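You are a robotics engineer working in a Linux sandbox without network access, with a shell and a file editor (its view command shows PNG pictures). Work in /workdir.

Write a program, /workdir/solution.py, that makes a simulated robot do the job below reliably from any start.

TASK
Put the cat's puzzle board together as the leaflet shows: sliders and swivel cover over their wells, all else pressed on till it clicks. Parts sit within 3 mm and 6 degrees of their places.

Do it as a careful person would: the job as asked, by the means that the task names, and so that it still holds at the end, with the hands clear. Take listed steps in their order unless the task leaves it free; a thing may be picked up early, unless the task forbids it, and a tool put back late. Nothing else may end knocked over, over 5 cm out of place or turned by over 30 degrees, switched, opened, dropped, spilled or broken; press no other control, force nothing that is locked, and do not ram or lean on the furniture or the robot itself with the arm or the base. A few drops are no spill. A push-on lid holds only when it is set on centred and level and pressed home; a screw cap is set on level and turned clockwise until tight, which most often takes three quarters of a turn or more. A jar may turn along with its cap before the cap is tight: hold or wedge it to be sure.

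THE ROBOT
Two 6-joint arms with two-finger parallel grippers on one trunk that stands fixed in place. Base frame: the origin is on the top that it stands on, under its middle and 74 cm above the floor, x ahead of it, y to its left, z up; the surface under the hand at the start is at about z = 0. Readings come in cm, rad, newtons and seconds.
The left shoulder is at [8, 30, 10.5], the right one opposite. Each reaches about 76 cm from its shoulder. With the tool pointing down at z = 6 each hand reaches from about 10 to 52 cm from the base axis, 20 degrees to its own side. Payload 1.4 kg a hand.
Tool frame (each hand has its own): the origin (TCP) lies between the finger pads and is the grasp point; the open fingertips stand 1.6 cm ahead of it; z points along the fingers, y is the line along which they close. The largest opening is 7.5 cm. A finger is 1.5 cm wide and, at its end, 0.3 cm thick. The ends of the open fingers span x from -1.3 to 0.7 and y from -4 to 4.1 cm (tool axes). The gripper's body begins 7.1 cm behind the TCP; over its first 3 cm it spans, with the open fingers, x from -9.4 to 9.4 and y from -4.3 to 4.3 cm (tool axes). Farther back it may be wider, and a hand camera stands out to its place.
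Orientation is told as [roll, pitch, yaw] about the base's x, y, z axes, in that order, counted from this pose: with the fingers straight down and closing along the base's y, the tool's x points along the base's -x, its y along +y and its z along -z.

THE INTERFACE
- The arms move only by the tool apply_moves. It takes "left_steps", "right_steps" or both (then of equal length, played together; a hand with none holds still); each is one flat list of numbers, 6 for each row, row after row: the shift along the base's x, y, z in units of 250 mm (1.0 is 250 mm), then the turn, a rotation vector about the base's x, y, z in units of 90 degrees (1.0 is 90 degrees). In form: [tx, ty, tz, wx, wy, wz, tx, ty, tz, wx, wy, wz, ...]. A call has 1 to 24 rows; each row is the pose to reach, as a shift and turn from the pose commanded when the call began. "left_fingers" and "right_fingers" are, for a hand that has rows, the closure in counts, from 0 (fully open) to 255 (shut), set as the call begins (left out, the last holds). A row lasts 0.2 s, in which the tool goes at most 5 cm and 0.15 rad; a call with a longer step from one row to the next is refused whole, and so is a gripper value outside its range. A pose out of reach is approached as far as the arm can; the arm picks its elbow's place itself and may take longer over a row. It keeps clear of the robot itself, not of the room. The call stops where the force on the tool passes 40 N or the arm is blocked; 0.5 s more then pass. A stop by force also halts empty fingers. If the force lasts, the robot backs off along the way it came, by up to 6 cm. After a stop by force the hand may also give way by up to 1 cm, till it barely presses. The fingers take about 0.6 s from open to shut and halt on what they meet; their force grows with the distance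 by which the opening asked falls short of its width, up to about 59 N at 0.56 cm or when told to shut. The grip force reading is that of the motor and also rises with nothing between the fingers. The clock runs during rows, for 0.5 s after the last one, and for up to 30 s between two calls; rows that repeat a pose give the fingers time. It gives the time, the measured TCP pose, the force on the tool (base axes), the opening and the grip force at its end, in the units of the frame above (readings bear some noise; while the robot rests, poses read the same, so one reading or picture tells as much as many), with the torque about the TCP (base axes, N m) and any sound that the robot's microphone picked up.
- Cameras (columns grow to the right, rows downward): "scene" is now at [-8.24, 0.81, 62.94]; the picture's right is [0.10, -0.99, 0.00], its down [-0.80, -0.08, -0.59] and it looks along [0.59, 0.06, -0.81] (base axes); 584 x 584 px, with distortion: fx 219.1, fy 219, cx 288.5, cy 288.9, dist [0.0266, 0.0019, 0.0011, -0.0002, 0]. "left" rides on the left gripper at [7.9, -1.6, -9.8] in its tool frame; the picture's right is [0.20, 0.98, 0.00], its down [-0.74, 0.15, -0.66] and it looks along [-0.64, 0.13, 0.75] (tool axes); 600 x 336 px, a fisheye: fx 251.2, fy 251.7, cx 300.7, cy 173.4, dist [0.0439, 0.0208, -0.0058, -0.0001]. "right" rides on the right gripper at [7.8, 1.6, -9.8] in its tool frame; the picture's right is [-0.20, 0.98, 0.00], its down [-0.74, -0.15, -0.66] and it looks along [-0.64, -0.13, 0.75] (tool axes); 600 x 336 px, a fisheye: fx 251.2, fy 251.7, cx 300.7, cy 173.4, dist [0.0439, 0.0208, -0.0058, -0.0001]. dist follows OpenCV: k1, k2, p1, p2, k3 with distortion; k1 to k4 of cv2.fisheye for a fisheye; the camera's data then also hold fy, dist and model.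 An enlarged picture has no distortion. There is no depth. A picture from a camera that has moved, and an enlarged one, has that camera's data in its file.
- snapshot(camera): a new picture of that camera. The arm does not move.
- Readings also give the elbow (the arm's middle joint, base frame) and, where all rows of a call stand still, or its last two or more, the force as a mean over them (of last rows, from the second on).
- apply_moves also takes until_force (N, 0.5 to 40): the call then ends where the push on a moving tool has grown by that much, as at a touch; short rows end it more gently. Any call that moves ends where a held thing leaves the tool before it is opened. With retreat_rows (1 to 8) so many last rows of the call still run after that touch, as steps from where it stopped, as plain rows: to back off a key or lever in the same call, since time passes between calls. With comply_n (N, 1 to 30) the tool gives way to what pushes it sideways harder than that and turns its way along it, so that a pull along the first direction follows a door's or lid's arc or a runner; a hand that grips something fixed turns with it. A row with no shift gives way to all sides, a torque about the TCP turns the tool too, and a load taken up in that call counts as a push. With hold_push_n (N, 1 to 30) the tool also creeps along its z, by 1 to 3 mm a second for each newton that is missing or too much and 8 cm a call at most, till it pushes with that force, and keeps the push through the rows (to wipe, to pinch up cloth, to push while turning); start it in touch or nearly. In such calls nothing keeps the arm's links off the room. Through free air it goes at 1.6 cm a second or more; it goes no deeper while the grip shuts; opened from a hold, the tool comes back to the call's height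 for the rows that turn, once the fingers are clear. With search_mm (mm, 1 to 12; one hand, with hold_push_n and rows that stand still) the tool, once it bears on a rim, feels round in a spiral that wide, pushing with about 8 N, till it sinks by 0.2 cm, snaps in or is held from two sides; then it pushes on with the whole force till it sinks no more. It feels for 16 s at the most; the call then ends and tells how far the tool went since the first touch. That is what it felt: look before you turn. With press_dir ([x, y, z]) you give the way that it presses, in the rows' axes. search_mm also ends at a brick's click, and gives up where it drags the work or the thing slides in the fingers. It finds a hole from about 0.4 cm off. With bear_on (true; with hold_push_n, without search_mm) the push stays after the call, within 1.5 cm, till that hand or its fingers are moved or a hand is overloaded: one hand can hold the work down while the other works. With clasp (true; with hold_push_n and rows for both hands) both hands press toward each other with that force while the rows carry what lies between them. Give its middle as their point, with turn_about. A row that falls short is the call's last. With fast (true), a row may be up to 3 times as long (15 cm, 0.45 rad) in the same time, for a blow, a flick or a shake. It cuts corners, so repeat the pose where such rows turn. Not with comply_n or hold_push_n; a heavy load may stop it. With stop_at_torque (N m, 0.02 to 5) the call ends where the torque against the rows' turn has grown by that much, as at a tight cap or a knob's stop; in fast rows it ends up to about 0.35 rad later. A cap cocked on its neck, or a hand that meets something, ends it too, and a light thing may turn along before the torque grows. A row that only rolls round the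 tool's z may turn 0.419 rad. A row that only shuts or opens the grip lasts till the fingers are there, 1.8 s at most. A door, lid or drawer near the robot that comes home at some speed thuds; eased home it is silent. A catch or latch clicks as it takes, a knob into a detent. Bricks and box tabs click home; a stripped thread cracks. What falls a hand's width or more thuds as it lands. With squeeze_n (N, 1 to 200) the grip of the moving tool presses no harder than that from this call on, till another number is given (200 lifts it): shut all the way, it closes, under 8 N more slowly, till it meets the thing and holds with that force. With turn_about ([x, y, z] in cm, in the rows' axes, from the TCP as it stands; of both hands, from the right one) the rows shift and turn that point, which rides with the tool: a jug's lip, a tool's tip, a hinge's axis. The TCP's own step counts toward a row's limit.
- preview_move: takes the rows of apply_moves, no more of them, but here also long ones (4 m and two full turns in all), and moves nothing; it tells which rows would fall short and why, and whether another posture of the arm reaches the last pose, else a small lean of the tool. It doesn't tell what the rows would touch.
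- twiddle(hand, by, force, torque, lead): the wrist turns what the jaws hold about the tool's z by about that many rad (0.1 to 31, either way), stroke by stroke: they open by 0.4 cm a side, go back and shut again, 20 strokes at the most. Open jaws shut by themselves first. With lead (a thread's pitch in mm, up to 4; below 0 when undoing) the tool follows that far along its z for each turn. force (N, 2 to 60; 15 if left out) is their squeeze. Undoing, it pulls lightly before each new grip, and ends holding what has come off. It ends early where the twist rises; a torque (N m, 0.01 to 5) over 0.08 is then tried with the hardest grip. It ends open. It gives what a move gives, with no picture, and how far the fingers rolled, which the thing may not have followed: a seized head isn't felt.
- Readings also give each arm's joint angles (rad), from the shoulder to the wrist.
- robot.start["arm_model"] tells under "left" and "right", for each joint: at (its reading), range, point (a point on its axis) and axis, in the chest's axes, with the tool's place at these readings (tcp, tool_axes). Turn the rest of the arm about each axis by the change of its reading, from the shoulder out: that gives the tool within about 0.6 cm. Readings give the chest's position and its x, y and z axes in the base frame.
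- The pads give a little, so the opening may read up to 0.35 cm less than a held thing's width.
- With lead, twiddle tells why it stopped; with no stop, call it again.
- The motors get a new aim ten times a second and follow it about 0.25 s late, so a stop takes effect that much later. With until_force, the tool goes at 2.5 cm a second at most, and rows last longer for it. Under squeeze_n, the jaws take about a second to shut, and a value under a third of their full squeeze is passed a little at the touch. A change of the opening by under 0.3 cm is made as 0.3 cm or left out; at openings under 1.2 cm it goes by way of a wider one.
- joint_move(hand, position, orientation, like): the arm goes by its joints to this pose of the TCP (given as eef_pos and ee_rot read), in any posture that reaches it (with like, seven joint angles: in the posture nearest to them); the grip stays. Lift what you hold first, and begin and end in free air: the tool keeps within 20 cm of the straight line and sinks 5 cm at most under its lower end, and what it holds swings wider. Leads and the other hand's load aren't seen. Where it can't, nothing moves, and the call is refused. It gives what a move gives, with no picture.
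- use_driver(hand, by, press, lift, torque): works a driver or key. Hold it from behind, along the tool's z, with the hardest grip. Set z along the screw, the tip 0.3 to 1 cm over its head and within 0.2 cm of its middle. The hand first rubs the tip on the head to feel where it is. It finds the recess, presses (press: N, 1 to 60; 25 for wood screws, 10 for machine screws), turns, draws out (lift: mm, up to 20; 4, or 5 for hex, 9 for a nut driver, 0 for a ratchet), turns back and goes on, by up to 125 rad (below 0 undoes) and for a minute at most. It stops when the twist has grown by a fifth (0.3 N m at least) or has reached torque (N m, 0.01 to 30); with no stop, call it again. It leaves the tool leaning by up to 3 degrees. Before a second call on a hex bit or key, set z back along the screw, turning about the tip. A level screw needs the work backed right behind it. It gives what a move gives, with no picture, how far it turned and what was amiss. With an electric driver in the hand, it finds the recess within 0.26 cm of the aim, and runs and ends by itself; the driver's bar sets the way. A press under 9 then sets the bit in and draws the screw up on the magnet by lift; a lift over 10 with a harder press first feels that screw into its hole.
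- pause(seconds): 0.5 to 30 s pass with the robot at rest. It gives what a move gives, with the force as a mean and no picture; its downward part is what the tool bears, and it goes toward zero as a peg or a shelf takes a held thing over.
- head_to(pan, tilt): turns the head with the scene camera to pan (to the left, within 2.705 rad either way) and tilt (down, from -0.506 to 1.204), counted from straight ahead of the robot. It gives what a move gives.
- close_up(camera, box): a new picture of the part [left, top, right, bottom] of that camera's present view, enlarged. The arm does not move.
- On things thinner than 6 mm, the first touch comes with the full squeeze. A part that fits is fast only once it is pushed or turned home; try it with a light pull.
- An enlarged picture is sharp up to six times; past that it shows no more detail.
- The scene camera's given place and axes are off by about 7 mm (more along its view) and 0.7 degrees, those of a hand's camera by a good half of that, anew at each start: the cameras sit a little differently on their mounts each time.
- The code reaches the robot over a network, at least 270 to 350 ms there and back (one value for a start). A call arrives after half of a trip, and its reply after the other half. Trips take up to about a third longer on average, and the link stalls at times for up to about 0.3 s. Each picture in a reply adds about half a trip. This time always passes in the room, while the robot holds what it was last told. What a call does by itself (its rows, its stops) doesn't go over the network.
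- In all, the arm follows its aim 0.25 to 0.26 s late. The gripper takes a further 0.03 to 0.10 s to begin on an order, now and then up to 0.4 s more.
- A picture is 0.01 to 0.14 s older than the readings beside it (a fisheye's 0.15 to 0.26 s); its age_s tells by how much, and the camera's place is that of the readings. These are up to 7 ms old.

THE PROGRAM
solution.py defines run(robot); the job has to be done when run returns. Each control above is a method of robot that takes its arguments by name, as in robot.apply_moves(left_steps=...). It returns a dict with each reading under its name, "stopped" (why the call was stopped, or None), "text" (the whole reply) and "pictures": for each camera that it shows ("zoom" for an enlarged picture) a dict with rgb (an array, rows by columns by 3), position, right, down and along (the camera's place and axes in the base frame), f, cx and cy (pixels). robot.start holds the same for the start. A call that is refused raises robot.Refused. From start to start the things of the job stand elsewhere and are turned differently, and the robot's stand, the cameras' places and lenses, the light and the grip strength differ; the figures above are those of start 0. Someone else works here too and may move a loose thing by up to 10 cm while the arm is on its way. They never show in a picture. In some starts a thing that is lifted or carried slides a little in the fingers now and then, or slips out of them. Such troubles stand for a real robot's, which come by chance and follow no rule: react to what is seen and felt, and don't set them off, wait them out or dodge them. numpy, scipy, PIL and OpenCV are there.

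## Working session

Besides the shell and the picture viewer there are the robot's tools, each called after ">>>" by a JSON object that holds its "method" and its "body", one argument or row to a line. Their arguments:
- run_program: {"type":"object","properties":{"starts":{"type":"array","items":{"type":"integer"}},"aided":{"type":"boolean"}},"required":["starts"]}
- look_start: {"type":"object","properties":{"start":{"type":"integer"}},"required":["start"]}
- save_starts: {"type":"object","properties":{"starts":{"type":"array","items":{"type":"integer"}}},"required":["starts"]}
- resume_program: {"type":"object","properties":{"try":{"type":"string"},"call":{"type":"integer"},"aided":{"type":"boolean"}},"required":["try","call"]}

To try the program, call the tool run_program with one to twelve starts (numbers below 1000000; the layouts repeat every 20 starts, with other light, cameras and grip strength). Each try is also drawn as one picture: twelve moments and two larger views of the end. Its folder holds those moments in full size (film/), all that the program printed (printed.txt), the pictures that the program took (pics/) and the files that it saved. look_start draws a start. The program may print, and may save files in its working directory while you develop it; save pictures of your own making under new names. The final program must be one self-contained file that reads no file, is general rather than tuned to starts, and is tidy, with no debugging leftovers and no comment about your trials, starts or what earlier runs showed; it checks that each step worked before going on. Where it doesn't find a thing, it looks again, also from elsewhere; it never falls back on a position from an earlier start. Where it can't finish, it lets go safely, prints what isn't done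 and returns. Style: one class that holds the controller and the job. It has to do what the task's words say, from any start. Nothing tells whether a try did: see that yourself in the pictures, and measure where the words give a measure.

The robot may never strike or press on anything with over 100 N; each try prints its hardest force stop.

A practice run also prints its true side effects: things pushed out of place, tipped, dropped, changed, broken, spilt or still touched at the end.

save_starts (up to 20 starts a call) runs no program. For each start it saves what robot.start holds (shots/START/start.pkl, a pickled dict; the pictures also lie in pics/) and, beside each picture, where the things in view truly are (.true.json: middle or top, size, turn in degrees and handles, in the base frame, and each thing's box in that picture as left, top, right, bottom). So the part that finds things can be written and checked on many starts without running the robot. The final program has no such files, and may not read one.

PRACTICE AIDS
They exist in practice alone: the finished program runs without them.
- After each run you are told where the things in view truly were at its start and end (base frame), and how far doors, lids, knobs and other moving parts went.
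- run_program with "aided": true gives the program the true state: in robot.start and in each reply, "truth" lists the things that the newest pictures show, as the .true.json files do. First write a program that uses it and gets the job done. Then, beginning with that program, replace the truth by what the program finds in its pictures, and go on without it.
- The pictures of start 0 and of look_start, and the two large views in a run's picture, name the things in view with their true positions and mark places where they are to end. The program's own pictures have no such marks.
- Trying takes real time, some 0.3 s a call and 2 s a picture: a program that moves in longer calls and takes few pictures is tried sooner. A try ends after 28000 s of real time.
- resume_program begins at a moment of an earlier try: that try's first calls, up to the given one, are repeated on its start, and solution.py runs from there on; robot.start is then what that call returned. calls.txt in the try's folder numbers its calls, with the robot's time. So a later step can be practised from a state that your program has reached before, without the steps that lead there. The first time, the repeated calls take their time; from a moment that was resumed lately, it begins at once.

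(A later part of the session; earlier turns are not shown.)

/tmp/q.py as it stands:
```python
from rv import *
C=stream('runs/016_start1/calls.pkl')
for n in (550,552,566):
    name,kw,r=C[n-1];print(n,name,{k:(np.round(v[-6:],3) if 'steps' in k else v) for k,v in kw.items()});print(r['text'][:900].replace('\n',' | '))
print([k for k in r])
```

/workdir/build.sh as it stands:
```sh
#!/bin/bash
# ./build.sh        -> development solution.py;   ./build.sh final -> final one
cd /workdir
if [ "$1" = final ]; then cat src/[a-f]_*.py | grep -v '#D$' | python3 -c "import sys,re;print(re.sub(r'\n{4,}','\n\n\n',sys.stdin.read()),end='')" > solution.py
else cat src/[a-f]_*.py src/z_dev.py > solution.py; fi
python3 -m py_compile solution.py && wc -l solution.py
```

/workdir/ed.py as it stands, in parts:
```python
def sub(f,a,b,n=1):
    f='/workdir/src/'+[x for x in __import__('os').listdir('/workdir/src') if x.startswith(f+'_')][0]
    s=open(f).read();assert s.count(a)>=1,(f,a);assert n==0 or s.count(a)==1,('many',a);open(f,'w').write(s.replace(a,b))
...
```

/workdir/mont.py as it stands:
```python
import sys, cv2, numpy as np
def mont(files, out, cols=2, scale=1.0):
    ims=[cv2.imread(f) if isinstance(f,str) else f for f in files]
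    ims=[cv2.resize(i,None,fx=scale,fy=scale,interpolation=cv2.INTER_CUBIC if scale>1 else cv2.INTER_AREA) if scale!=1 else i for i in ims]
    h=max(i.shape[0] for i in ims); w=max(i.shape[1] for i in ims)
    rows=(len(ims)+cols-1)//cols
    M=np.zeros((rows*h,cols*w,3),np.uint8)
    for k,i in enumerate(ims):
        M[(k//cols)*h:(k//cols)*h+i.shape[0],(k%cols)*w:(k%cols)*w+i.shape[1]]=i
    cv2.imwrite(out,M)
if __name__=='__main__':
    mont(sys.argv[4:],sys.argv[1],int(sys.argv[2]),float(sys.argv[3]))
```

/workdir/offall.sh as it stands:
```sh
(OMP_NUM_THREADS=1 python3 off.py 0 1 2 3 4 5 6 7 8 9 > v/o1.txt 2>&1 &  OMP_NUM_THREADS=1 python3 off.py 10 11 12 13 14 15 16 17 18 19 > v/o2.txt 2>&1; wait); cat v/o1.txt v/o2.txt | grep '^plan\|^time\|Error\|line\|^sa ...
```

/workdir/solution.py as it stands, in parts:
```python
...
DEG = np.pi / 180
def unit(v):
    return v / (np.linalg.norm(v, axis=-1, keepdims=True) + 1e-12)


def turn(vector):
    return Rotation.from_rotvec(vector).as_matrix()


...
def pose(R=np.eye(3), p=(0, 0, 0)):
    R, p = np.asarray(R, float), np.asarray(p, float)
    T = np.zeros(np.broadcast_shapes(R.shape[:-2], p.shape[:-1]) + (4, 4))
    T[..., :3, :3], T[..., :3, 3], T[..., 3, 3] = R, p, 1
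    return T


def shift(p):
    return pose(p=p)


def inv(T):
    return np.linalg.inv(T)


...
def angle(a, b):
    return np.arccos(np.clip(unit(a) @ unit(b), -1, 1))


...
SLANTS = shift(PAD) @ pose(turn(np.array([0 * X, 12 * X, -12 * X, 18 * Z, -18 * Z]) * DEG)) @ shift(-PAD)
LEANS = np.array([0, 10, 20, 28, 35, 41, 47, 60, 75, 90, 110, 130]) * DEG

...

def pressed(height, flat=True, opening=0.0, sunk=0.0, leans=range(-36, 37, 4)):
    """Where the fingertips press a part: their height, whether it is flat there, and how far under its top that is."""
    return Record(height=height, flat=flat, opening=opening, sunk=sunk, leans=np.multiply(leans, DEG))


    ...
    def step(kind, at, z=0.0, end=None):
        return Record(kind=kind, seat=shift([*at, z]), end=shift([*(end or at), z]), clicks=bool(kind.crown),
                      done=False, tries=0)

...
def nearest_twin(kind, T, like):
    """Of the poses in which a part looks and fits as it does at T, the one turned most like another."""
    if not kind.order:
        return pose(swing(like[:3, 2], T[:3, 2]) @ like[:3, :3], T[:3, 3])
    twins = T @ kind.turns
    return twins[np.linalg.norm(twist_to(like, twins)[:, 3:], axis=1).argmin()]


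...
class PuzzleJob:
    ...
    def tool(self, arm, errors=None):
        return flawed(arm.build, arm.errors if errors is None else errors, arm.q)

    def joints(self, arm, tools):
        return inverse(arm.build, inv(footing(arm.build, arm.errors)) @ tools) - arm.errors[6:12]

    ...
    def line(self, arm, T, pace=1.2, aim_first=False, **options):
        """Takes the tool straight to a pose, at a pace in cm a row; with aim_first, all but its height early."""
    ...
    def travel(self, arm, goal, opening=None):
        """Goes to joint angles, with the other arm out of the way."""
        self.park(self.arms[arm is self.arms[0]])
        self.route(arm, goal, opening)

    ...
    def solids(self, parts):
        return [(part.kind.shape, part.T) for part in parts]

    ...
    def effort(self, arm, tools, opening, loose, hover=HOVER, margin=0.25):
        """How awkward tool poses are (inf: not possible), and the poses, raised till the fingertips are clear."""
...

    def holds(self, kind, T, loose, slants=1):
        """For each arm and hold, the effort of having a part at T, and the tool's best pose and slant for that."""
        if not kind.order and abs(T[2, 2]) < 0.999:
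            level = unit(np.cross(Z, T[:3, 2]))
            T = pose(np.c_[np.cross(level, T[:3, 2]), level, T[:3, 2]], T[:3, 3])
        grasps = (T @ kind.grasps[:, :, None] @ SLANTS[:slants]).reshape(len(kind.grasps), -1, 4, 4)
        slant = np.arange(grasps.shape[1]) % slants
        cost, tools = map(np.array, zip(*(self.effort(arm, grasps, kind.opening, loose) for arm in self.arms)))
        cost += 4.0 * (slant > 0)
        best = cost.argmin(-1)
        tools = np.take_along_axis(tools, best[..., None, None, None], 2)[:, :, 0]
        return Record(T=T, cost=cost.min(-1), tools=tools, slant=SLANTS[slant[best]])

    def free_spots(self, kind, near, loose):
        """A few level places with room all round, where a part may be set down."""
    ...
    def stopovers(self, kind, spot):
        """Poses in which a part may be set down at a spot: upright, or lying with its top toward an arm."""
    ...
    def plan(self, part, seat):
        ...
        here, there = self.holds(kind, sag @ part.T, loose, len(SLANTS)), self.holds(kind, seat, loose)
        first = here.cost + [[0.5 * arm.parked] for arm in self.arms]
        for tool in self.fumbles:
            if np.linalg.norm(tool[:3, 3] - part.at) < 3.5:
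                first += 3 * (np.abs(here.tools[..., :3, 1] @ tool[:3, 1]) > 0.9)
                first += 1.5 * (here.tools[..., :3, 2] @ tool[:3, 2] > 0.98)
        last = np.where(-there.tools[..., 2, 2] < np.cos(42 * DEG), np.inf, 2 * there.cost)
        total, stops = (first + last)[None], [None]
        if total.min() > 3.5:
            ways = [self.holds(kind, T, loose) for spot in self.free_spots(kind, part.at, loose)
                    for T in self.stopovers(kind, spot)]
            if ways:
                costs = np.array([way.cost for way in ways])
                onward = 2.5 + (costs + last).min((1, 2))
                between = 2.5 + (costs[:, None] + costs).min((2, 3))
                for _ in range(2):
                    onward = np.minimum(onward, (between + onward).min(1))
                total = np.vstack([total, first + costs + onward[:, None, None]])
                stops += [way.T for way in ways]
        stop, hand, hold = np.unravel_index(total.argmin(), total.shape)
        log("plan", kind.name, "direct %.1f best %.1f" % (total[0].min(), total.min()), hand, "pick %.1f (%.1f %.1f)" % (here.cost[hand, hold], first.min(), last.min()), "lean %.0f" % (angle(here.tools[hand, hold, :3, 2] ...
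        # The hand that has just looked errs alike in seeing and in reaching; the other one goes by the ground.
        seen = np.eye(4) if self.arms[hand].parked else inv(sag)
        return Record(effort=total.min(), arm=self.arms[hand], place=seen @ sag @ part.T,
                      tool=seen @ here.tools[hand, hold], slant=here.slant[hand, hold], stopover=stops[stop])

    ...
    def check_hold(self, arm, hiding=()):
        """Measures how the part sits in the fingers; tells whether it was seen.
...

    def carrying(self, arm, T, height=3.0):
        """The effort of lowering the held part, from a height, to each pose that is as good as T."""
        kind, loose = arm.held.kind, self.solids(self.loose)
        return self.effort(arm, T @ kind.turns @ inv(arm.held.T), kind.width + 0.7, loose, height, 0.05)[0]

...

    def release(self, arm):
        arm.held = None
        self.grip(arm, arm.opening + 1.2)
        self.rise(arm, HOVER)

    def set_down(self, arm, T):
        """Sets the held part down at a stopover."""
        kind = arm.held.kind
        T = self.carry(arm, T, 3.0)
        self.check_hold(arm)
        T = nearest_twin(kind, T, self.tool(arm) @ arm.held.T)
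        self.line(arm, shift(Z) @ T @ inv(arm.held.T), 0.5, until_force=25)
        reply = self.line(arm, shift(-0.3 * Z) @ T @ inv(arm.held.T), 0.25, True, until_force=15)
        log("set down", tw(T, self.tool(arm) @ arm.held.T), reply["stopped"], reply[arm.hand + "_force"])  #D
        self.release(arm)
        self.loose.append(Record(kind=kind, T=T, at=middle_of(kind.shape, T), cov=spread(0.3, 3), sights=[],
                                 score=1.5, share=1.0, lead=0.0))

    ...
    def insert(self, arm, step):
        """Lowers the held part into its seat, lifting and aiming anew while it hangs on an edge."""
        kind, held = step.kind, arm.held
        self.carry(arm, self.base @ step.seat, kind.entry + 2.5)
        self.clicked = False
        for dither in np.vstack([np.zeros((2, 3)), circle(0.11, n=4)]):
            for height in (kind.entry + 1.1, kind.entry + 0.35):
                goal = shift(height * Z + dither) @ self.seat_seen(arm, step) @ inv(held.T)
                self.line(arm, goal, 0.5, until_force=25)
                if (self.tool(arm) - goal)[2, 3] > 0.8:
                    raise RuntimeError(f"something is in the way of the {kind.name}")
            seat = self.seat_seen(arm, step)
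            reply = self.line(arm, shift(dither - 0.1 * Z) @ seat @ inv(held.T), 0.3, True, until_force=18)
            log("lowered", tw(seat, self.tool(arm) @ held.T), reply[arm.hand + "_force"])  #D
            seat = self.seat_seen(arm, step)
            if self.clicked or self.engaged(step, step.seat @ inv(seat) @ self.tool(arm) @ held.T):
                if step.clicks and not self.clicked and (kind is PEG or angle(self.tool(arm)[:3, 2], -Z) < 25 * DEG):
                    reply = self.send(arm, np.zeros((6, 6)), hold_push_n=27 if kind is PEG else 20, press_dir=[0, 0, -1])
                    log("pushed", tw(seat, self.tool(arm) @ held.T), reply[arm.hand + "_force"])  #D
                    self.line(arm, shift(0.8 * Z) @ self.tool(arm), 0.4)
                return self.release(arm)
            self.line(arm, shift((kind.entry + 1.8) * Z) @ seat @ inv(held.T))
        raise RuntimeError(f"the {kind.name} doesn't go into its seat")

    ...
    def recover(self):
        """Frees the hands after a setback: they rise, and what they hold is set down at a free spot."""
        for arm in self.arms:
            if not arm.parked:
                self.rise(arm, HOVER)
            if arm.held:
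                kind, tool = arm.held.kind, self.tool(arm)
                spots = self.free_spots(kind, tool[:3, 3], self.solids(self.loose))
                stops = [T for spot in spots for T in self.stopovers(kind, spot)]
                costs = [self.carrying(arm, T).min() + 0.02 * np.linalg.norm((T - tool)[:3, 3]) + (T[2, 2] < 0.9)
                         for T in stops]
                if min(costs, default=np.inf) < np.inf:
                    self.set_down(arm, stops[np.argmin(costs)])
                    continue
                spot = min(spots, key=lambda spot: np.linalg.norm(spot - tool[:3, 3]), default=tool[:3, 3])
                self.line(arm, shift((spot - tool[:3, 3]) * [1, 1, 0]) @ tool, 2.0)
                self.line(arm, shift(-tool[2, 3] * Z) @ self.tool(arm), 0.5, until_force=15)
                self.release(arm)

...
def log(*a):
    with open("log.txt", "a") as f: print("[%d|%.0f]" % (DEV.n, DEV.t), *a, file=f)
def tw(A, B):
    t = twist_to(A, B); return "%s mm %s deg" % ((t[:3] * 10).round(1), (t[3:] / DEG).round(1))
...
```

```bash
cd /workdir && cat src/a_geom.py; cat q.py; cat ed.py
```

```text
"""Puts the cat's puzzle board together, in the order of its leaflet.

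Every part, the base and the fingers have a small solid model, which is fitted to the edges in
the pictures. The base doubles as a calibration target for the arms and the cameras.
Lengths are in cm, poses are 4 x 4 matrices, and a twist is [shift, rotation vector].
"""
from contextlib import suppress
from types import SimpleNamespace as Record

import cv2
import numpy as np
from scipy.optimize import least_squares
from scipy.spatial import ConvexHull
from scipy.spatial.transform import Rotation

# ---------------------------------------------------------------- poses

X, Y, Z = np.eye(3)
DOWN = np.diag([-1.0, 1.0, -1.0])
DEG = np.pi / 180


def unit(v):
    return v / (np.linalg.norm(v, axis=-1, keepdims=True) + 1e-12)


def turn(vector):
    return Rotation.from_rotvec(vector).as_matrix()


def about(axis, angles):
    """Rotations by the angles about a coordinate axis."""
    K = np.cross(np.eye(3), axis)
    angles = np.asarray(angles, float)[..., None, None]
    return np.eye(3) + np.sin(angles) * K + (1 - np.cos(angles)) * (K @ K)


def turn_of(R):
    return Rotation.from_matrix(R).as_rotvec()


def pose(R=np.eye(3), p=(0, 0, 0)):
    R, p = np.asarray(R, float), np.asarray(p, float)
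    T = np.zeros(np.broadcast_shapes(R.shape[:-2], p.shape[:-1]) + (4, 4))
    T[..., :3, :3], T[..., :3, 3], T[..., 3, 3] = R, p, 1
    return T


def shift(p):
    return pose(p=p)


def inv(T):
    return np.linalg.inv(T)


def apply(T, points):
    return np.asarray(points, float) @ np.swapaxes(T[..., :3, :3], -1, -2) + T[..., None, :3, 3]


def moved(T, twist):
    """T shifted and turned about its own origin, along the outer frame's axes."""
    twist = np.asarray(twist, float)
    return pose(turn(twist[..., 3:]) @ T[..., :3, :3], T[..., :3, 3] + twist[..., :3])


def twist_to(A, B):
    return np.concatenate([B[..., :3, 3] - A[..., :3, 3],
                           turn_of(B[..., :3, :3] @ np.swapaxes(A[..., :3, :3], -1, -2))], -1)


def angle(a, b):
    return np.arccos(np.clip(unit(a) @ unit(b), -1, 1))


def swing(a, b):
    """The least rotation that takes direction a to direction b."""
    return turn(unit(np.cross(a, b)) * angle(a, b))


def spread(shifts, degrees):
    return np.diag(np.r_[np.ones(3) * shifts, np.ones(3) * np.asarray(degrees) * DEG] ** 2)


def recast(R, cov):
    """A twist's covariance along other axes."""
    both = np.kron(np.eye(2), R)
    return both @ cov @ both.T


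# ---------------------------------------------------------------- solid models

# Kinds of edge. Firm: the outline, a printed ring, the border of a glossy face, a dark hole.
# Faint: a step in the shading that is darker inside, lighter inside, or either.
RIM, RING, FACE, HOLE, DARK, LIGHT, CREASE = range(7)


def circle(radius, z=0.0, at=(0, 0), n=32):
    a = np.arange(n) * 2 * np.pi / n
    return np.c_[at[0] + radius * np.cos(a), at[1] + radius * np.sin(a), np.full(n, z)]


def lathe(profile, at=(0, 0), n=32):
    return np.vstack([circle(r, z, at, n) for r, z in profile])


def oblong(x0, x1, y0, y1, z):
    return np.array([[x0, y0, z], [x1, y0, z], [x1, y1, z], [x0, y1, z]], float)


def box(x0, x1, y0, y1, z0, z1):
    return np.vstack([oblong(x0, x1, y0, y1, z0), oblong(x0, x1, y0, y1, z1)])


def rounded(corners, radius):
    """A box with its edges rounded."""
    outward = np.sign(corners - corners.mean(0))[:, None]
    return (corners[:, None] + radius * outward * (unit(box(0, 1, 0, 1, 0, 1)[1:]) - 1)).reshape(-1, 3)


def solid(pieces, loops=(), colour=None, seam=None, floor=-np.inf):
    """A union of convex pieces (point clouds), with closed lines (points, kind) drawn on it.

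    seam is the kind of edge that one piece makes before another; edges under floor lie in shadow.
    """
    clouds = list(pieces) + [points for points, _ in loops]
    ends = np.cumsum([len(c) for c in clouds])
    spans = [np.arange(e - len(c), e) for e, c in zip(ends, clouds)]
    points = np.vstack(clouds)
    middle = (points.min(0) + points.max(0)) / 2
    return Record(points=points, middle=middle, colour=colour, seam=seam, floor=floor, pieces=spans[:len(pieces)],
                  radius=np.linalg.norm(points - middle, axis=1).max(),
                  planes=[np.unique(ConvexHull(p).equations.round(4), axis=0) for p in pieces],
                  loops=[(span, kind) for span, (_, kind) in zip(spans[len(pieces):], loops)])


def blocked(shape, eye, points, grow=0.0):
    """Which of the sight lines from the eye to the points pass through the solid."""
    rays = points - eye
    hit = np.zeros(len(points), bool)
    for span, planes in zip(shape.pieces, shape.planes):
        cloud = shape.points[span]
        centre = cloud.mean(0)
        reach = np.linalg.norm(cloud - centre, axis=1).max() + 2 * abs(grow)
        near = np.flatnonzero(~hit & (np.linalg.norm(np.cross(unit(rays), centre - eye), axis=1) < reach))
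        rate = rays[near] @ planes[:, :3].T
        cross = (grow - planes[:, :3] @ eye - planes[:, 3]) / np.where(rate == 0, 1e-12, rate)
        enter = np.where(rate < 0, cross, 0).max(1, initial=0)
        hit[near] = enter < np.where(rate >= 0, cross, 1).min(1, initial=1)
    return hit


def distance(shape, points, limit=3.0):
    """How far the points are outside the solid, up to a limit (a little less than that off its corners)."""
    flat = points.reshape(-1, 3)
    far = np.full(len(flat), float(limit))

    def within(cloud, which):
        return which[((flat[which] > cloud.min(0) - limit) & (flat[which] < cloud.max(0) + limit)).all(1)]

    close = within(shape.points, np.arange(len(flat)))
    for span, planes in zip(shape.pieces, shape.planes):
        near = within(shape.points[span], close)
        far[near] = np.minimum(far[near], (flat[near] @ planes[:, :3].T + planes[:, 3]).max(1))
    return far.reshape(points.shape[:-1])


def skin(shape, step):
    """The solid's corners and further points on its surface, about a step apart."""
    cloud = []
    for span in shape.pieces:
        for a, b, c in shape.points[span][ConvexHull(shape.points[span]).simplices]:
            n = int(np.linalg.norm([b - a, c - a, c - b], axis=1).max() / step) + 1
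            i, j = np.triu_indices(n + 1)
            cloud.append(a + np.outer(j / n, b - a) + np.outer(i / n, c - b))
    corners = np.vstack([shape.points[span] for span in shape.pieces])
    cloud = np.vstack([corners] + cloud)
    cells = np.r_[np.round(corners / step * 2.5) + 0.5, np.round(cloud[len(corners):] / step)]
    return cloud[np.unique(cells, axis=0, return_index=True)[1]]


def contour(shape, eye, step):
    """Points on the edges that are seen from the eye, about a step apart."""
    V, segments = shape.points, []
    for span, planes in zip(shape.pieces, shape.planes):
        normal = planes[np.argmax(planes[:, :3] @ eye + planes[:, 3]), :3]
        side = unit(np.cross(normal, [0.53, 0.71, 0.46]))
        local = (V[span] - eye) @ np.c_[side, np.cross(normal, side), -normal]
        hull = span[cv2.convexHull(np.float32(local[:, :2] / local[:, 2:]), returnPoints=False).ravel()]
        segments.append((hull, RIM, V[span].mean(0)))
    segments = [(span, kind, V[span].mean(0)) for span, kind in shape.loops] + segments
    i = np.concatenate([s for s, _, _ in segments])
    j = np.concatenate([np.roll(s, -1) for s, _, _ in segments])
    kind = np.concatenate([np.full(len(s), k) for s, k, _ in segments])
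    inner = np.vstack([np.tile(c, (len(s), 1)) for s, _, c in segments])
    once = np.sort(np.unique(((V[i] + V[j]) * 50).round(), axis=0, return_index=True)[1])
    i, j, kind, inner = i[once], j[once], kind[once], inner[once]
    length = np.linalg.norm(np.cross(V[j] - V[i], unit(V[i] - eye)), axis=1) + 1e-9
    run = np.cumsum(length)
    marks = np.arange(step / 2, run[-1], step)
    k = np.searchsorted(run, marks)
    i, j, kind, back = i[k], j[k], kind[k], ((run[k] - marks) / length[k])[:, None]
    P = V[i] * back + V[j] * (1 - back)
    out = unit(np.cross(P - eye, V[j] - V[i]))
    out *= np.where(np.sum(out * (P - inner[k]), 1) < 0, -1, 1)[:, None]
    backed = [blocked(shape, eye, eye + 3 * (P + side * out - eye)) for side in (0.04, -0.04)]
    out[backed[0] & ~backed[1]] *= -1
    seen = ~blocked(shape, eye, P - 0.05 * unit(P - eye), -0.015) & (P[:, 2] > shape.floor)
    seams = (kind == RIM) & backed[0] & backed[1]
    kind[backed[0] != backed[1]] = RIM
    if shape.seam is None:
        seen &= ~seams
    else:
        kind[seams] = shape.seam
    return Record(P=P[seen], out=out[seen], along=unit(V[j] - V[i])[seen], kind=kind[seen],
                  source=(i[seen], j[seen], back[seen]))


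from rv import *
import re
for run in sorted(glob.glob('runs/01[456]_start*')):
    run=run[5:];V=views(run);C=stream(f'runs/{run}/calls.pkl');L=open(f'runs/{run}/log.txt').read()
    st=pickle.load(open('shots/%s/start.pkl'%run.split('start')[1],'rb'))
    boards=[k['more'][2] for k in V if k['more'][0]=='scan'][-1][1:];S=[(BOARD,b) for b in boards]
    ns=[int(n) for n in re.findall(r'\[(\d+)\|\d+\] at grasp',L)]
    for n in ns:
        if n-1 not in ns:continue
        k=[k for k in V if k['n']==n-2][-1]
        if len(k['more'])<6:continue
        q,hand=k['more'][4:6];r=C[n-1][2];r0=C[n-4][2]
        def P(r):return pose(Rotation.from_euler('xyz',r[hand+'_ee_rot']).as_matrix()@DOWN,r[hand+'_eef_pos'])
        pic=st['pictures'][hand];mount=inv(P(st))@view_of(pic).T
        T=k['view']['T']@inv(mount)@inv(P(r0))@P(r)
        lean=angle(T[:3,2],-Z)/DEG
        if lean<33:continue
        g=lambda p:gap(apply(T,np.array(p)),S).min()
        print(run[2:],n,hand[0],k['more'][0][:4],'lean %.0f'%lean,'body' if T[2,0]>0 else 'cam ','tip %.2f palm %.2f cam %.2f'%(g([[x,s*1.6,1.6] for s in (1,-1) for x in (-.55,.65)]),g([[-9.4,s*4.3,-7.1] for s in (1,0,-1)]),g([mount[:3,3]])),'side %.2f'%T[2,1],r[hand+'_force'],'M %.2f'%np.linalg.norm(r[hand+'_moment']))
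def sub(f,a,b,n=1):
    f='/workdir/src/'+[x for x in __import__('os').listdir('/workdir/src') if x.startswith(f+'_')][0]
    s=open(f).read();assert s.count(a)>=1,(f,a);assert n==0 or s.count(a)==1,('many',a);open(f,'w').write(s.replace(a,b))
def between(f,a,b,new):
    f='/workdir/src/'+[x for x in __import__('os').listdir('/workdir/src') if x.startswith(f+'_')][0]
    s=open(f).read();i=s.index(a);j=s.index(b,i) if b else len(s);open(f,'w').write(s[:i]+new+s[j:])
```

```bash
cd /workdir && cat > e.py <<'EOF'
from ed import *
sub('b','LEANS = np.array([0, 10, 20, 28, 35, 41, 47, 60, 75, 90, 110, 130]) * DEG','LEANS = np.array([0, 10, 20, 28, 35, 41, 47, 52, 58, 66, 78, 90, 110, 130]) * DEG')
sub('b','''def pressed(height,''','''def tipped(kind, T, tools):
    """Tool poses that hold a round part upright at T, made steeper by tilting it as far as it surely rights itself."""
    if kind.order or T[2, 2] < 0.999:
        return tools
    foot, flat = np.linalg.norm(kind.shape.points[0, :2]), tools.reshape(-1, 4, 4)
    ahead, lean = unit(flat[:, :3, 2] * [1, 1, 0]), np.arccos(np.clip(-flat[:, 2, 2:3], -1, 1))
    by = np.clip(lean - 25 * DEG, 0, 0.5 * np.arctan2(foot, kind.shape.middle[2]))
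    rim = shift(T[:3, 3] + foot * ahead)
    return (rim @ pose(turn(by * np.cross(Z, ahead))) @ inv(rim) @ flat).reshape(tools.shape)


def pressed(height,''')
sub('f','''    def holds(self, kind, T, loose, slants=1):
        """For each arm and hold, the effort of having a part at T, and the tool's best pose and slant for that."""''','''    def holds(self, kind, T, loose, slants=1, tip=False):
        """For each arm and hold, the effort of having a part at T, and the tool's best pose and slant for that."""''')
sub('f','''        slant = np.arange(grasps.shape[1]) % slants
''','''        grasps, slant = tipped(kind, T, grasps) if tip else grasps, np.arange(grasps.shape[1]) % slants
''')
sub('f','return Record(T=T, cost=cost.min(-1),','return Record(cost=cost.min(-1),')
between('f','''        if total.min() > 3.5:
            ways =''','''        stop, hand, hold =''','''        if total.min() > 3.5:
            stops += [T for spot in self.free_spots(kind, part.at, loose) for T in self.stopovers(kind, spot)]
        if stops[1:]:
            up = np.array([self.holds(kind, T, loose).cost for T in stops[1:]])
            down = np.array([cost if kind.order or T[2, 2] < 0.999 else self.holds(kind, T, loose, tip=True).cost
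                             for T, cost in zip(stops[1:], up)])
            onward, between = 2.5 + (up + last).min((1, 2)), 2.5 + (up[:, None] + down).min((2, 3))
            for _ in range(2):
                onward = np.minimum(onward, (between + onward).min(1))
            total = np.vstack([total, first + down + onward[:, None, None]])
''')
between('f','''    def carrying(self, arm, T''','''    def release(self''','''    def carrying(self, arm, T, height=3.0, tip=True):
        """The effort of lowering the held part, from a height, to each pose as good as T; and the tool's poses."""
        kind, tools = arm.held.kind, T @ arm.held.kind.turns @ inv(arm.held.T)
        tools = tipped(kind, T, tools) if tip else tools
        return self.effort(arm, tools, kind.width + 0.7, self.solids(self.loose), height, 0.05)[0], tools

    def carry(self, arm, T, height, tip):
        """Carries the held part to above a pose, turned as is easiest."""
        cost, tools = self.carrying(arm, T, height, tip)
        if cost.min() == np.inf:
            raise RuntimeError(f"the {arm.held.kind.name} can't be set down as it is held")
        self.travel(arm, self.joints(arm, shift(height * Z) @ tools[cost.argmin()]))

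''')
between('f','''        T = self.carry(arm, T, 3.0)''','''        self.release(arm)
        self.loose.append''','''        self.carry(arm, T, 3.0, True)
        self.check_hold(arm)
        T = nearest_twin(kind, T, self.tool(arm) @ arm.held.T)
        goal = tipped(kind, T, T @ inv(arm.held.T))
        self.line(arm, shift(Z) @ goal, 0.5, until_force=25)
        reply = self.line(arm, shift(-0.3 * Z) @ goal, 0.25, True, until_force=15)
        log("set down", tw(goal, self.tool(arm)), "lean %.0f tip %.0f" % (angle(goal[:3, 2], -Z) / DEG, angle((goal @ arm.held.T)[:3, 2], T[:3, 2]) / DEG), reply["stopped"], reply[arm.hand + "_force"])  #D
''')
sub('f','self.carry(arm, self.base @ step.seat, kind.entry + 2.5)','self.carry(arm, self.base @ step.seat, kind.entry + 2.5, False)')
sub('f','self.carrying(arm, T).min()','self.carrying(arm, T)[0].min()')
EOF
python3 e.py && ./build.sh && grep -n "def nearest_twin" -A14 solution.py && time bash offall.sh
```

```text
1873 solution.py
853:def nearest_twin(kind, T, like):
854-    """Of the poses in which a part looks and fits as it does at T, the one turned most like another."""
855-    if not kind.order:
856-        return pose(swing(like[:3, 2], T[:3, 2]) @ like[:3, :3], T[:3, 3])
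857-    twins = T @ kind.turns
858-    return twins[np.linalg.norm(twist_to(like, twins)[:, 3:], axis=1).argmin()]
859-
860-
861-def middle_of(shape, T):
862-    return apply(T, [shape.middle])[0]
863-
864-
865-def gap(points, solids, limit=3.0, table=True):
866-    """The points' distances from the solids (shape, pose) and from the table, up to a limit."""
867-    far = np.minimum(points[..., 2], limit) if table else np.full(points.shape[:-1], float(limit))

0: sl sl st sw pi tu te3.9 ye or pe7.5 pe5.5 pe5.4 
1: sl sl st sw pi tu ye or pe6.5 pe5.3 pe5.4 
2: sl sl st sw pi tu te ye or pe5.2 pe5.4 pe9.3 
3: sl sl st sw pi8.6!1.7 tu te ye or pe5.6 pe9.6 pe5.5 
4: sl sl st sw pi tu te4.9 ye or pe9.4 pe3.5 pe9.3 
5: sl sl st sw pi tu te5.0 ye or pe!1.5 pe5.9 pe5.8 
6: sl sl st sw pi6.3 tu te5.1 ye or pe5.3 pe!1.6 pe9.5 
7: sl sl st3.9 sw pi tu te4.8 ye or pe5.5 pe5.4 pe5.5 
8: sl sl st sw pi tu te ye or pe4.1 pe4.3 
9: sl sl st sw pi5.4 tu4.9 te3.8 ye or pe5.5 pe5.7 pe4.9!1.1 
10: sl sl st sw pi tu te ye or6.5!1.4 pe9.1 pe5.5 pe5.6 
11: sl sl st sw pi tu te5.4 ye or pe5.4 pe3.7 pe10.1 
12: sl sl st sw!0.9 pi tu3.3!1.6 te4.7 ye or pe5.0 pe5.6 pe5.8 
13: sl sl st sw pi4.9 tu te ye or pe9.3 pe9.2 pe9.2 
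14: sl sl st sw pi tu te4.0 ye or pe5.3 pe5.7 pe5.6 
15: sl sl st sw pi tu te ye or pe5.5 pe10.2 pe10.1 
16: sl sl st sw pi5.4!1.2 tu te8.1 ye or pe5.4 pe6.1 pe9.3 
17: sl sl st sw pi tu te3.7 ye or pe4.7 pe5.6 pe5.5 
18: sl sl st sw pi tu te ye or pe12.1 pe9.2 pe9.4 
19: sl sl st sw pi tu te3.7 ye or pe9.5 pe9.5 pe9.7 
real	7m49.648s
user	15m19.079s
sys	0m0.532s
```

>>> {"method": "run_program", "body": {
  "starts": [1,9,13,16],
  "aided": true
}}

```text
start 1: the program ran to its end; ended at 1093 s after 553 calls; force stops 1, the hardest at 40 N; side effects: none; picture: runs/018_start1/film.png
truly, at the start (base frame, cm): cat puzzle base middle [28.8, 8.3, 2.0], turned -91.0 degrees; green slider middle [46.6, -14.7, 2.3], turned 167.0 degrees; green slider middle [37.6, -19.5, 2.3], turned -18.0 degrees; yellow swivel cover middle [36.4, -31.7, 2.3], turned 135.0 degrees; teal treat pot middle [11.4, 43.3, 2.3], turned 15.0 degrees; yellow treat pot middle [36.1, 39.1, 3.2], turned -168.0 degrees; orange treat pot middle [45.7, 27.4, 2.3], turned -86.0 degrees; purple peg middle [50.4, 42.1, 0.9], turned 158.0 degrees; purple peg middle [30.2, 46.1, 1.8], turned -19.0 degrees; red stop block middle [46.9, -26.6, 1.9], turned 101.0 degrees; blue tunnel middle [24.1, -34.1, 3.2], turned 134.0 degrees; black pin cap middle [21.3, -24.8, 1.0], turned 89.0 degrees; slider board middle [36.3, -23.8, 0.4], turned -90.0 degrees; treat pot board middle [34.0, 37.5, 0.4], turned -90.0 degrees; cat puzzle leaflet middle [61.1, 7.5, 13.3], turned -90.0 degrees
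truly, at the end (base frame, cm): cat puzzle base middle [28.8, 8.3, 2.0], turned -91.0 degrees; green slider middle [22.0, 15.2, 3.3], turned 179.0 degrees; green slider middle [22.1, 21.3, 3.3], turned -1.0 degrees; yellow swivel cover middle [21.4, -2.4, 3.3], turned -91.0 degrees; teal treat pot middle [36.1, 20.7, 4.8], turned -75.0 degrees; yellow treat pot middle [36.0, 13.7, 4.2], turned 154.0 degrees; orange treat pot middle [35.9, 6.7, 3.5], turned -134.0 degrees; purple peg middle [29.0, 3.4, 4.5], turned -74.0 degrees; purple peg middle [29.2, 10.3, 4.4], turned 147.0 degrees; purple peg middle [29.3, 17.3, 4.4], turned -61.0 degrees; red stop block middle [22.0, 9.2, 2.9], turned 179.0 degrees; blue tunnel middle [33.8, -3.5, 4.5], turned 89.0 degrees; black pin cap middle [21.4, -5.4, 4.0], turned 145.0 degrees; treat pot board middle [34.4, 37.7, 0.4], turned -90.0 degrees
the puzzle board is together

start 9: the program ran to its end; ended at 1373 s after 725 calls; force stops 1, the hardest at 42 N; side effects: none; picture: runs/018_start9/film.png
truly, at the start (base frame, cm): cat puzzle base middle [37.3, 6.7, 2.0], turned -95.0 degrees; green slider middle [28.0, -24.1, 2.3], turned -107.0 degrees; green slider middle [38.5, -17.5, 2.3], turned -90.0 degrees; yellow swivel cover middle [36.5, -28.0, 2.3], turned -90.0 degrees; teal treat pot middle [37.8, 36.6, 3.0], turned -40.0 degrees; yellow treat pot middle [25.8, 36.6, 2.9], turned -145.0 degrees; orange treat pot middle [47.0, 32.5, 2.5], turned -90.0 degrees; purple peg middle [54.7, 37.0, 1.0], turned -176.0 degrees; purple peg middle [35.0, 46.4, 1.7], turned -17.0 degrees; purple peg middle [42.9, 46.2, 1.7], turned 174.0 degrees; red stop block middle [44.6, -19.8, 1.9],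 turned 167.0 degrees; blue tunnel middle [51.7, -28.2, 3.1], turned -5.0 degrees; black pin cap middle [41.1, -35.5, 1.0], turned 180.0 degrees; slider board middle [39.0, -23.5, 0.4], turned -90.0 degrees; treat pot board middle [39.0, 37.5, 0.4], turned -90.0 degrees; cat puzzle leaflet middle [66.3, -2.1, 13.3], turned -89.0 degrees
truly, at the end (base frame, cm): cat puzzle base middle [37.3, 6.7, 2.0], turned -95.0 degrees; green slider middle [31.0, 13.9, 3.3], turned -95.0 degrees; green slider middle [31.6, 19.9, 3.3], turned -95.0 degrees; yellow swivel cover middle [29.2, -3.6, 3.3], turned -95.0 degrees; teal treat pot middle [45.5, 18.5, 4.8], turned -118.0 degrees; yellow treat pot middle [44.9, 11.6, 4.2], turned 90.0 degrees; orange treat pot middle [44.3, 4.6, 3.5], turned -121.0 degrees; purple peg middle [38.4, 15.6, 4.5], turned 104.0 degrees; purple peg middle [37.8, 8.6, 4.5], turned -175.0 degrees; purple peg middle [37.2, 1.7, 4.5], turned 35.0 degrees; red stop block middle [30.6, 8.0, 2.9], turned -95.0 degrees; blue tunnel middle [41.5, -5.5, 4.5], turned -95.0 degrees; black pin cap middle [28.9, -6.5, 4.0], turned -15.0 degrees
setback the peg isn't seen on its seat
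setback the peg doesn't go into its seat
the puzzle board is together

start 13: the program ran to its end; ended at 1360 s after 665 calls; force stops 0; side effects: none; picture: runs/018_start13/film.png
truly, at the start (base frame, cm): cat puzzle base middle [29.9, -4.7, 2.0], turned -88.0 degrees; green slider middle [20.8, -37.2, 2.1], turned -30.0 degrees; green slider middle [33.5, -27.5, 2.3], turned -90.0 degrees; yellow swivel cover middle [31.8, -41.2, 2.3], turned -160.0 degrees; teal treat pot middle [40.3, 38.2, 2.9], turned 93.0 degrees; yellow treat pot middle [20.8, 29.0, 2.9], turned 52.0 degrees; orange treat pot middle [36.8, 19.5, 2.5], turned -96.0 degrees; purple peg middle [33.4, 34.4, 1.7], turned 92.0 degrees; purple peg middle [37.6, 30.4, 1.7], turned 98.0 degrees; purple peg middle [42.8, 27.6, 1.8], turned -90.0 degrees; red stop block middle [43.3, -29.9, 1.9], turned 160.0 degrees; blue tunnel middle [44.8, -40.5, 3.5], turned -137.0 degrees; black pin cap middle [21.9, -44.9, 1.0], turned 0.0 degrees; treat pot board middle [34.0, 27.5, 0.4], turned -90.0 degrees; slider board middle [34.0, -33.5, 0.4], turned -90.0 degrees; cat puzzle leaflet middle [61.9, -2.0, 13.3], turned -90.0 degrees
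truly, at the end (base frame, cm): cat puzzle base middle [29.9, -4.7, 2.0], turned -88.0 degrees; green slider middle [22.9, 1.9, 3.3], turned 92.0 degrees; green slider middle [22.8, 8.0, 3.3], turned -88.0 degrees; yellow swivel cover middle [23.0, -15.7, 3.3], turned -89.0 degrees; teal treat pot middle [36.7, 8.0, 4.8], turned 143.0 degrees; yellow treat pot middle [36.9, 1.0, 4.2], turned -127.0 degrees; orange treat pot middle [47.7, 2.6, 1.7], turned -50.0 degrees; purple peg middle [33.4, 34.4, 1.7], turned 92.0 degrees; purple peg middle [37.6, 30.4, 1.7], turned 98.0 degrees; purple peg middle [42.8, 27.6, 1.8], turned -90.0 degrees; red stop block middle [23.1, -4.1, 2.9], turned -89.0 degrees; blue tunnel middle [35.4, -16.3, 4.5], turned -88.0 degrees; black pin cap middle [23.1, -18.7, 4.0], turned 63.0 degrees; slider board middle [34.1, -33.5, 0.4], turned -90.0 degrees
setback the base isn't seen where it was
setback the base isn't seen where it was
setback the base isn't seen where it was
setback the base isn't seen where it was
setback the base isn't seen where it was
setback the base isn't seen where it was
setback the base isn't seen where it was
setback the base isn't seen where it was
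setback the base isn't seen where it was
setback the base isn't seen where it was
not done: orange pot, peg, peg, peg

start 16: the program ran to its end; ended at 1373 s after 686 calls; force stops 0; side effects: none; picture: runs/018_start16/film.png
truly, at the start (base frame, cm): cat puzzle base middle [35.0, -3.0, 2.0], turned -90.0 degrees; green slider middle [30.5, -27.5, 2.3], turned -90.0 degrees; green slider middle [38.5, -27.5, 2.3], turned -90.0 degrees; yellow swivel cover middle [37.3, -40.4, 2.3], turned -71.0 degrees; teal treat pot middle [53.8, 49.9, 2.2], turned -93.0 degrees; yellow treat pot middle [25.6, 26.8, 2.8], turned 137.0 degrees; orange treat pot middle [48.8, 18.7, 2.5], turned 152.0 degrees; purple peg middle [25.9, 36.6, 0.9], turned -152.0 degrees; purple peg middle [32.1, 34.3, 1.7], turned 47.0 degrees; purple peg middle [42.5, 45.6, 1.0], turned 66.0 degrees; red stop block middle [46.2, -25.2, 1.9], turned 48.0 degrees; blue tunnel middle [46.6, -44.5, 3.4], turned 3.0 degrees; black pin cap middle [28.7, -44.8, 1.0], turned 178.0 degrees; treat pot board middle [39.0, 27.5, 0.4], turned -90.0 degrees; slider board middle [39.0, -33.5, 0.4], turned -90.0 degrees; cat puzzle leaflet middle [65.4, -0.5, 13.3], turned -88.0 degrees
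truly, at the end (base frame, cm): cat puzzle base middle [35.0, -3.0, 2.0], turned -90.0 degrees; green slider middle [28.2, 9.7, 3.3], turned -89.0 degrees; green slider middle [28.2, 3.7, 3.3], turned -89.0 degrees; yellow swivel cover middle [27.8, -13.9, 3.3], turned -91.0 degrees; teal treat pot middle [42.2, 9.5, 4.8], turned -138.0 degrees; yellow treat pot middle [42.2, 2.5, 4.2], turned -8.0 degrees; orange treat pot middle [34.4, 22.6, 2.5], turned 145.0 degrees; purple peg middle [25.9, 36.6, 0.9], turned -152.0 degrees; purple peg middle [32.2, 34.2, 1.8], turned -18.0 degrees; purple peg middle [42.5, 45.6, 1.0], turned 66.0 degrees; red stop block middle [28.2, -2.2, 2.9], turned 91.0 degrees; blue tunnel middle [40.2, -14.8, 4.5], turned 90.0 degrees; black pin cap middle [27.8, -16.8, 4.0], turned -109.0 degrees
setback the base isn't seen where it was
setback the base isn't seen where it was
setback the base isn't seen where it was
setback the base isn't seen where it was
setback the base isn't seen where it was
setback the base isn't seen where it was
setback the base isn't seen where it was
setback the base isn't seen where it was
setback the base isn't seen where it was
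setback the base isn't seen where it was
not done: orange pot, peg, peg, peg
```

```bash
cd /workdir; ./sb 018_start13 | sed -n 1,60p; ./sb 018_start16 | sed -n 14,30p
```

```text
[19|61] plan slider direct 0.0 best 0.0 1 pick 0.0 (0.0 0.0) lean 1 None
[63|125] DONE slider
[69|146] plan slider direct 0.1 best 0.1 1 pick 0.1 (0.0 0.0) lean 10 None
[104|196] DONE slider
[108|208] plan stop block direct 0.7 best 0.7 1 pick 0.0 (0.0 0.7) lean 2 None
[140|259] DONE stop block
[144|270] plan swivel cover direct 0.0 best 0.0 1 pick 0.0 (0.0 0.0) lean 1 None
[167|305] DONE swivel cover
[171|317] plan pin cap direct inf best 4.8 1 pick 1.1 (0.5 0.0) lean 32 (([36., -29., 1.]), (1.0))
[189|361] plan pin cap direct 0.4 best 0.4 1 pick 0.4 (0.4 0.0) lean 1 None
[214|395] DONE pin cap
[218|407] plan tunnel direct 0.0 best 0.0 1 pick 0.0 (0.0 0.0) lean 1 None
[243|442] DONE tunnel
[257|486] plan teal pot direct 2.0 best 2.0 0 pick 0.8 (0.2 0.0) lean 38 None
[289|540] DONE teal pot
[293|551] plan yellow pot direct 0.5 best 0.5 0 pick 0.1 (0.1 0.1) lean 12 None
[330|622] DONE yellow pot
[334|636] plan orange pot direct 0.6 best 0.6 0 pick 0.2 (0.0 0.1) lean 20 None
[353|667] SETBACK the base isn't seen where it was
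[371|714] plan orange pot direct 0.6 best 0.6 0 pick 0.2 (0.1 0.1) lean 19 None
[389|744] SETBACK the base isn't seen where it was
[407|792] plan orange pot direct 0.6 best 0.6 0 pick 0.2 (0.2 0.1) lean 20 None
[422|816] SETBACK the base isn't seen where it was
[440|864] plan orange pot direct 0.6 best 0.6 0 pick 0.2 (0.2 0.1) lean 20 None
[458|892] SETBACK the base isn't seen where it was
[476|941] plan orange pot direct 0.6 best 0.6 0 pick 0.2 (0.2 0.1) lean 20 None
[494|970] SETBACK the base isn't seen where it was
[512|1016] plan orange pot direct 0.6 best 0.6 0 pick 0.2 (0.1 0.1) lean 19 None
[530|1046] SETBACK the base isn't seen where it was
[548|1095] plan orange pot direct 0.6 best 0.6 0 pick 0.2 (0.2 0.1) lean 20 None
[560|1116] SETBACK the base isn't seen where it was
[578|1163] plan orange pot direct 0.6 best 0.6 0 pick 0.2 (0.1 0.1) lean 19 None
[596|1193] SETBACK the base isn't seen where it was
[614|1243] plan orange pot direct 0.6 best 0.6 0 pick 0.2 (0.2 0.1) lean 20 None
[626|1264] SETBACK the base isn't seen where it was
[644|1313] plan orange pot direct 0.6 best 0.6 0 pick 0.2 (0.2 0.1) lean 20 None
[656|1334] SETBACK the base isn't seen where it was
[258|462] plan teal pot direct inf best 8.3 0 pick 0.6 (0.6 0.1) lean 26 (([18., -16., 2.]), (0.0))
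[283|532] plan teal pot direct 3.8 best 3.8 1 pick 1.7 (0.1 0.1) lean 49 None
[332|624] DONE teal pot
[336|635] plan yellow pot direct 0.7 best 0.7 0 pick 0.0 (0.0 0.4) lean 6 None
[372|698] DONE yellow pot
[376|710] plan orange pot direct 0.8 best 0.8 0 pick 0.2 (0.1 0.1) lean 20 None
[391|736] SETBACK the base isn't seen where it was
[407|776] plan orange pot direct 0.8 best 0.8 0 pick 0.2 (0.0 0.1) lean 20 None
[422|802] SETBACK the base isn't seen where it was
[438|843] plan orange pot direct 0.8 best 0.8 0 pick 0.2 (0.0 0.1) lean 20 None
[453|869] SETBACK the base isn't seen where it was
[469|910] plan orange pot direct 0.8 best 0.8 0 pick 0.2 (0.0 0.1) lean 20 None
[487|940] SETBACK the base isn't seen where it was
[503|982] plan orange pot direct 0.8 best 0.8 0 pick 0.2 (0.0 0.1) lean 20 None
[518|1008] SETBACK the base isn't seen where it was
[534|1049] plan orange pot direct 0.8 best 0.8 0 pick 0.2 (0.0 0.1) lean 20 None
[549|1075] SETBACK the base isn't seen where it was
```

```bash
cd /workdir && ./lg 018_start13 334 353; ./lg 018_start16 385 391; cat rv.py | head -40; python3 rv.py 2 1.3 018_start13:353,389 018_start16:391,422
```

```text
 orange pot [36.9 20.3 2.4] tilt 0 m0.98 sh1.00 sc1.17 ld0.53 [1.54, 1.56, 1.22] err [-0.2 0.1 -0.1] true tilt 0
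[334|636] sag 0.04 [36.91 20.29 2.43] err [-0.2 0.1 -0.1] true tilt 0
[334|636] plan orange pot direct 0.6 best 0.6 0 pick 0.2 (0.0 0.1) lean 20 None
[336|642] locate left orange match 0.96 share 1.00 surprise [1.1 0.5 0.6] mm [-0.1 -0.2 0. ] deg
[337|644] at grasp [-0.8 -0.7 16.2] mm [0.1 0.2 0. ] deg None [0.0, 0.3, 1.2]
[338|646] at grasp [0.1 0.3 -0.4] mm [-0.4 -0.1 0.2] deg None [-0.8, -0.3, 1.3]
[339|648] gripped orange pot 4.55
[341|650] locate left orange match 0.94 share 0.84 surprise [-0.4 1.2 0.1] mm [0.1 -0.1 -0.2] deg
[344|657] locate left white match 0.99 share 0.12 surprise [1.2 -0.3 -0.3] mm [0. -0.2 0.2] deg
[345|657] hold m0.89 [-0. -0. 0.1] mm [-0. 0. 0.] deg
[345|657] off [-2. 0.5 36.4] mm [-0.2 0.3 -0. ] deg in base [1.43 7.02 5.34]
[347|660] locate left white match 0.71 share 0.11 surprise [-0.6 -1.1 0.1] mm [-0. -0.1 -0.1] deg
[348|660] hold m0.91 [0. -0. -0.] mm [0. 0. -0.] deg
[348|660] off [0.8 1. 20.9] mm [0.4 0. 0. ] deg in base [1.42 7.3 3.79]
[350|663] locate left white match 0.62 share 0.13 surprise [-0.4 -0.9 0. ] mm [-0.1 -0.1 0. ] deg
[351|663] hold m0.90 [0. -0. -0.] mm [0. 0. -0.] deg
[351|663] off [0.7 -0. 14.4] mm [0.1 0.1 -0. ] deg in base [1.51 7.27 3.14]
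[352|667] lowered [0.7 0. 0.5] mm [-0.2 -0.1 -0.1] deg [2.2, -3.0, 6.0]
[353|667] locate left white match 0.27 share 0.12 surprise [-0.2 -0.5 0.2] mm [-0.2 0.1 -0. ] deg
[353|667] SETBACK the base isn't seen where it was
[385|730] locate left white match 0.82 share 0.13 surprise [0.4 -0.7 1. ] mm [-0.1 -0.1 0.1] deg
[386|730] hold m0.89 [-0. -0. 0.] mm [0. -0. -0.] deg
[386|730] off [-0.6 0.8 36.1] mm [0.1 -0. 0. ] deg in base [1.43 7.16 5.31]
[388|733] locate left white match 0.70 share 0.09 surprise [0.5 -1. 1. ] mm [-0.2 -0.1 -0. ] deg
[389|733] hold m0.89 [0. -0. -0.] mm [0. -0. -0.] deg
[389|733] off [-0.2 0.5 21. ] mm [0.3 0.1 0. ] deg in base [1.47 7.18 3.8 ]
[391|736] locate left white match 0.59 share 0.10 surprise [0.1 -0.7 1.2] mm [-0.2 -0.1 -0.1] deg
[391|736] SETBACK the base isn't seen where it was
# viewer / replay helpers for run folders
import sys,glob,pickle,time
for f in sorted(glob.glob('/workdir/src/[a-f]_*.py')):exec(open(f).read())
from mont import mont
np.set_printoptions(precision=2,suppress=True,linewidth=170)
KINDS=[SLIDER,BLOCK,COVER,CAP,TUNNEL,PEG]+POTS;KN={k.name:k for k in KINDS}
def tw(A,B):
    t=twist_to(A,B);return "%s mm %s deg"%((t[:3]*10).round(1),(t[3:]/DEG).round(1))
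def stream(f):
    f=open(f,'rb');C=[]
    try:
        while 1:C.append(pickle.load(f))
    except EOFError:return C
def shape_of(c,r):
    if c=='white':return BASE
    if c=='dark':return None
    return min((k.shape for k in KINDS if k.shape.colour==c),key=lambda s:abs(s.radius-r))
def views(run):
    V=stream(f'/workdir/runs/{run}/views.pkl')
    for v in V:v['run']=run
    return V
_P={}
def picfile(run,n):
    if run not in _P:
        ns=[int(l.split()[0]) for l in open(f'/workdir/runs/{run}/calls.txt') if 'snapshot' in l or 'close_up' in l]
        fs=sorted((f for f in glob.glob(f'/workdir/runs/{run}/pics/*.png') if '/000_' not in f),key=lambda f:int(f.split('/')[-1].split('_')[0]))
        _P[run]=dict(zip(ns,fs))
    return _P[run][n]
def load(k):
    rgb=cv2.imread(picfile(k['run'],int(k['pic'].split('_')[0])))[...,::-1]
    v=Record(**k['view']);v.image=cv2.GaussianBlur(np.float32(rgb*k['mean']/rgb.mean((0,1))),(0,0),.7)
    return v,[((KN[s].shape if s in KN else globals()[s]) if isinstance(s,str) else solid(s),T,m) for s,T,m in k['others']]
def overlay(v,items,others=(),n=120,r=14):
    im=np.ascontiguousarray(np.clip(v.image,0,255).astype(np.uint8)[...,::-1])
    for sh,T in items:
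        e=trace(v,sh,T,others,n)
        for p,k in zip(e.uv,e.kind):cv2.circle(im,(int(p[0]*16),int(p[1]*16)),r,[(255,0,255),(0,0,255),(255,128,0),(0,255,0),(255,0,0),(0,255,255),(255,255,0)][k],-1,cv2.LINE_AA,4)
    return im
def show(k):
    v,o=load(k);im=overlay(v,[(shape_of(c,r),T) for c,r,T in k['items'] if c!='dark'],o,r=24)
```

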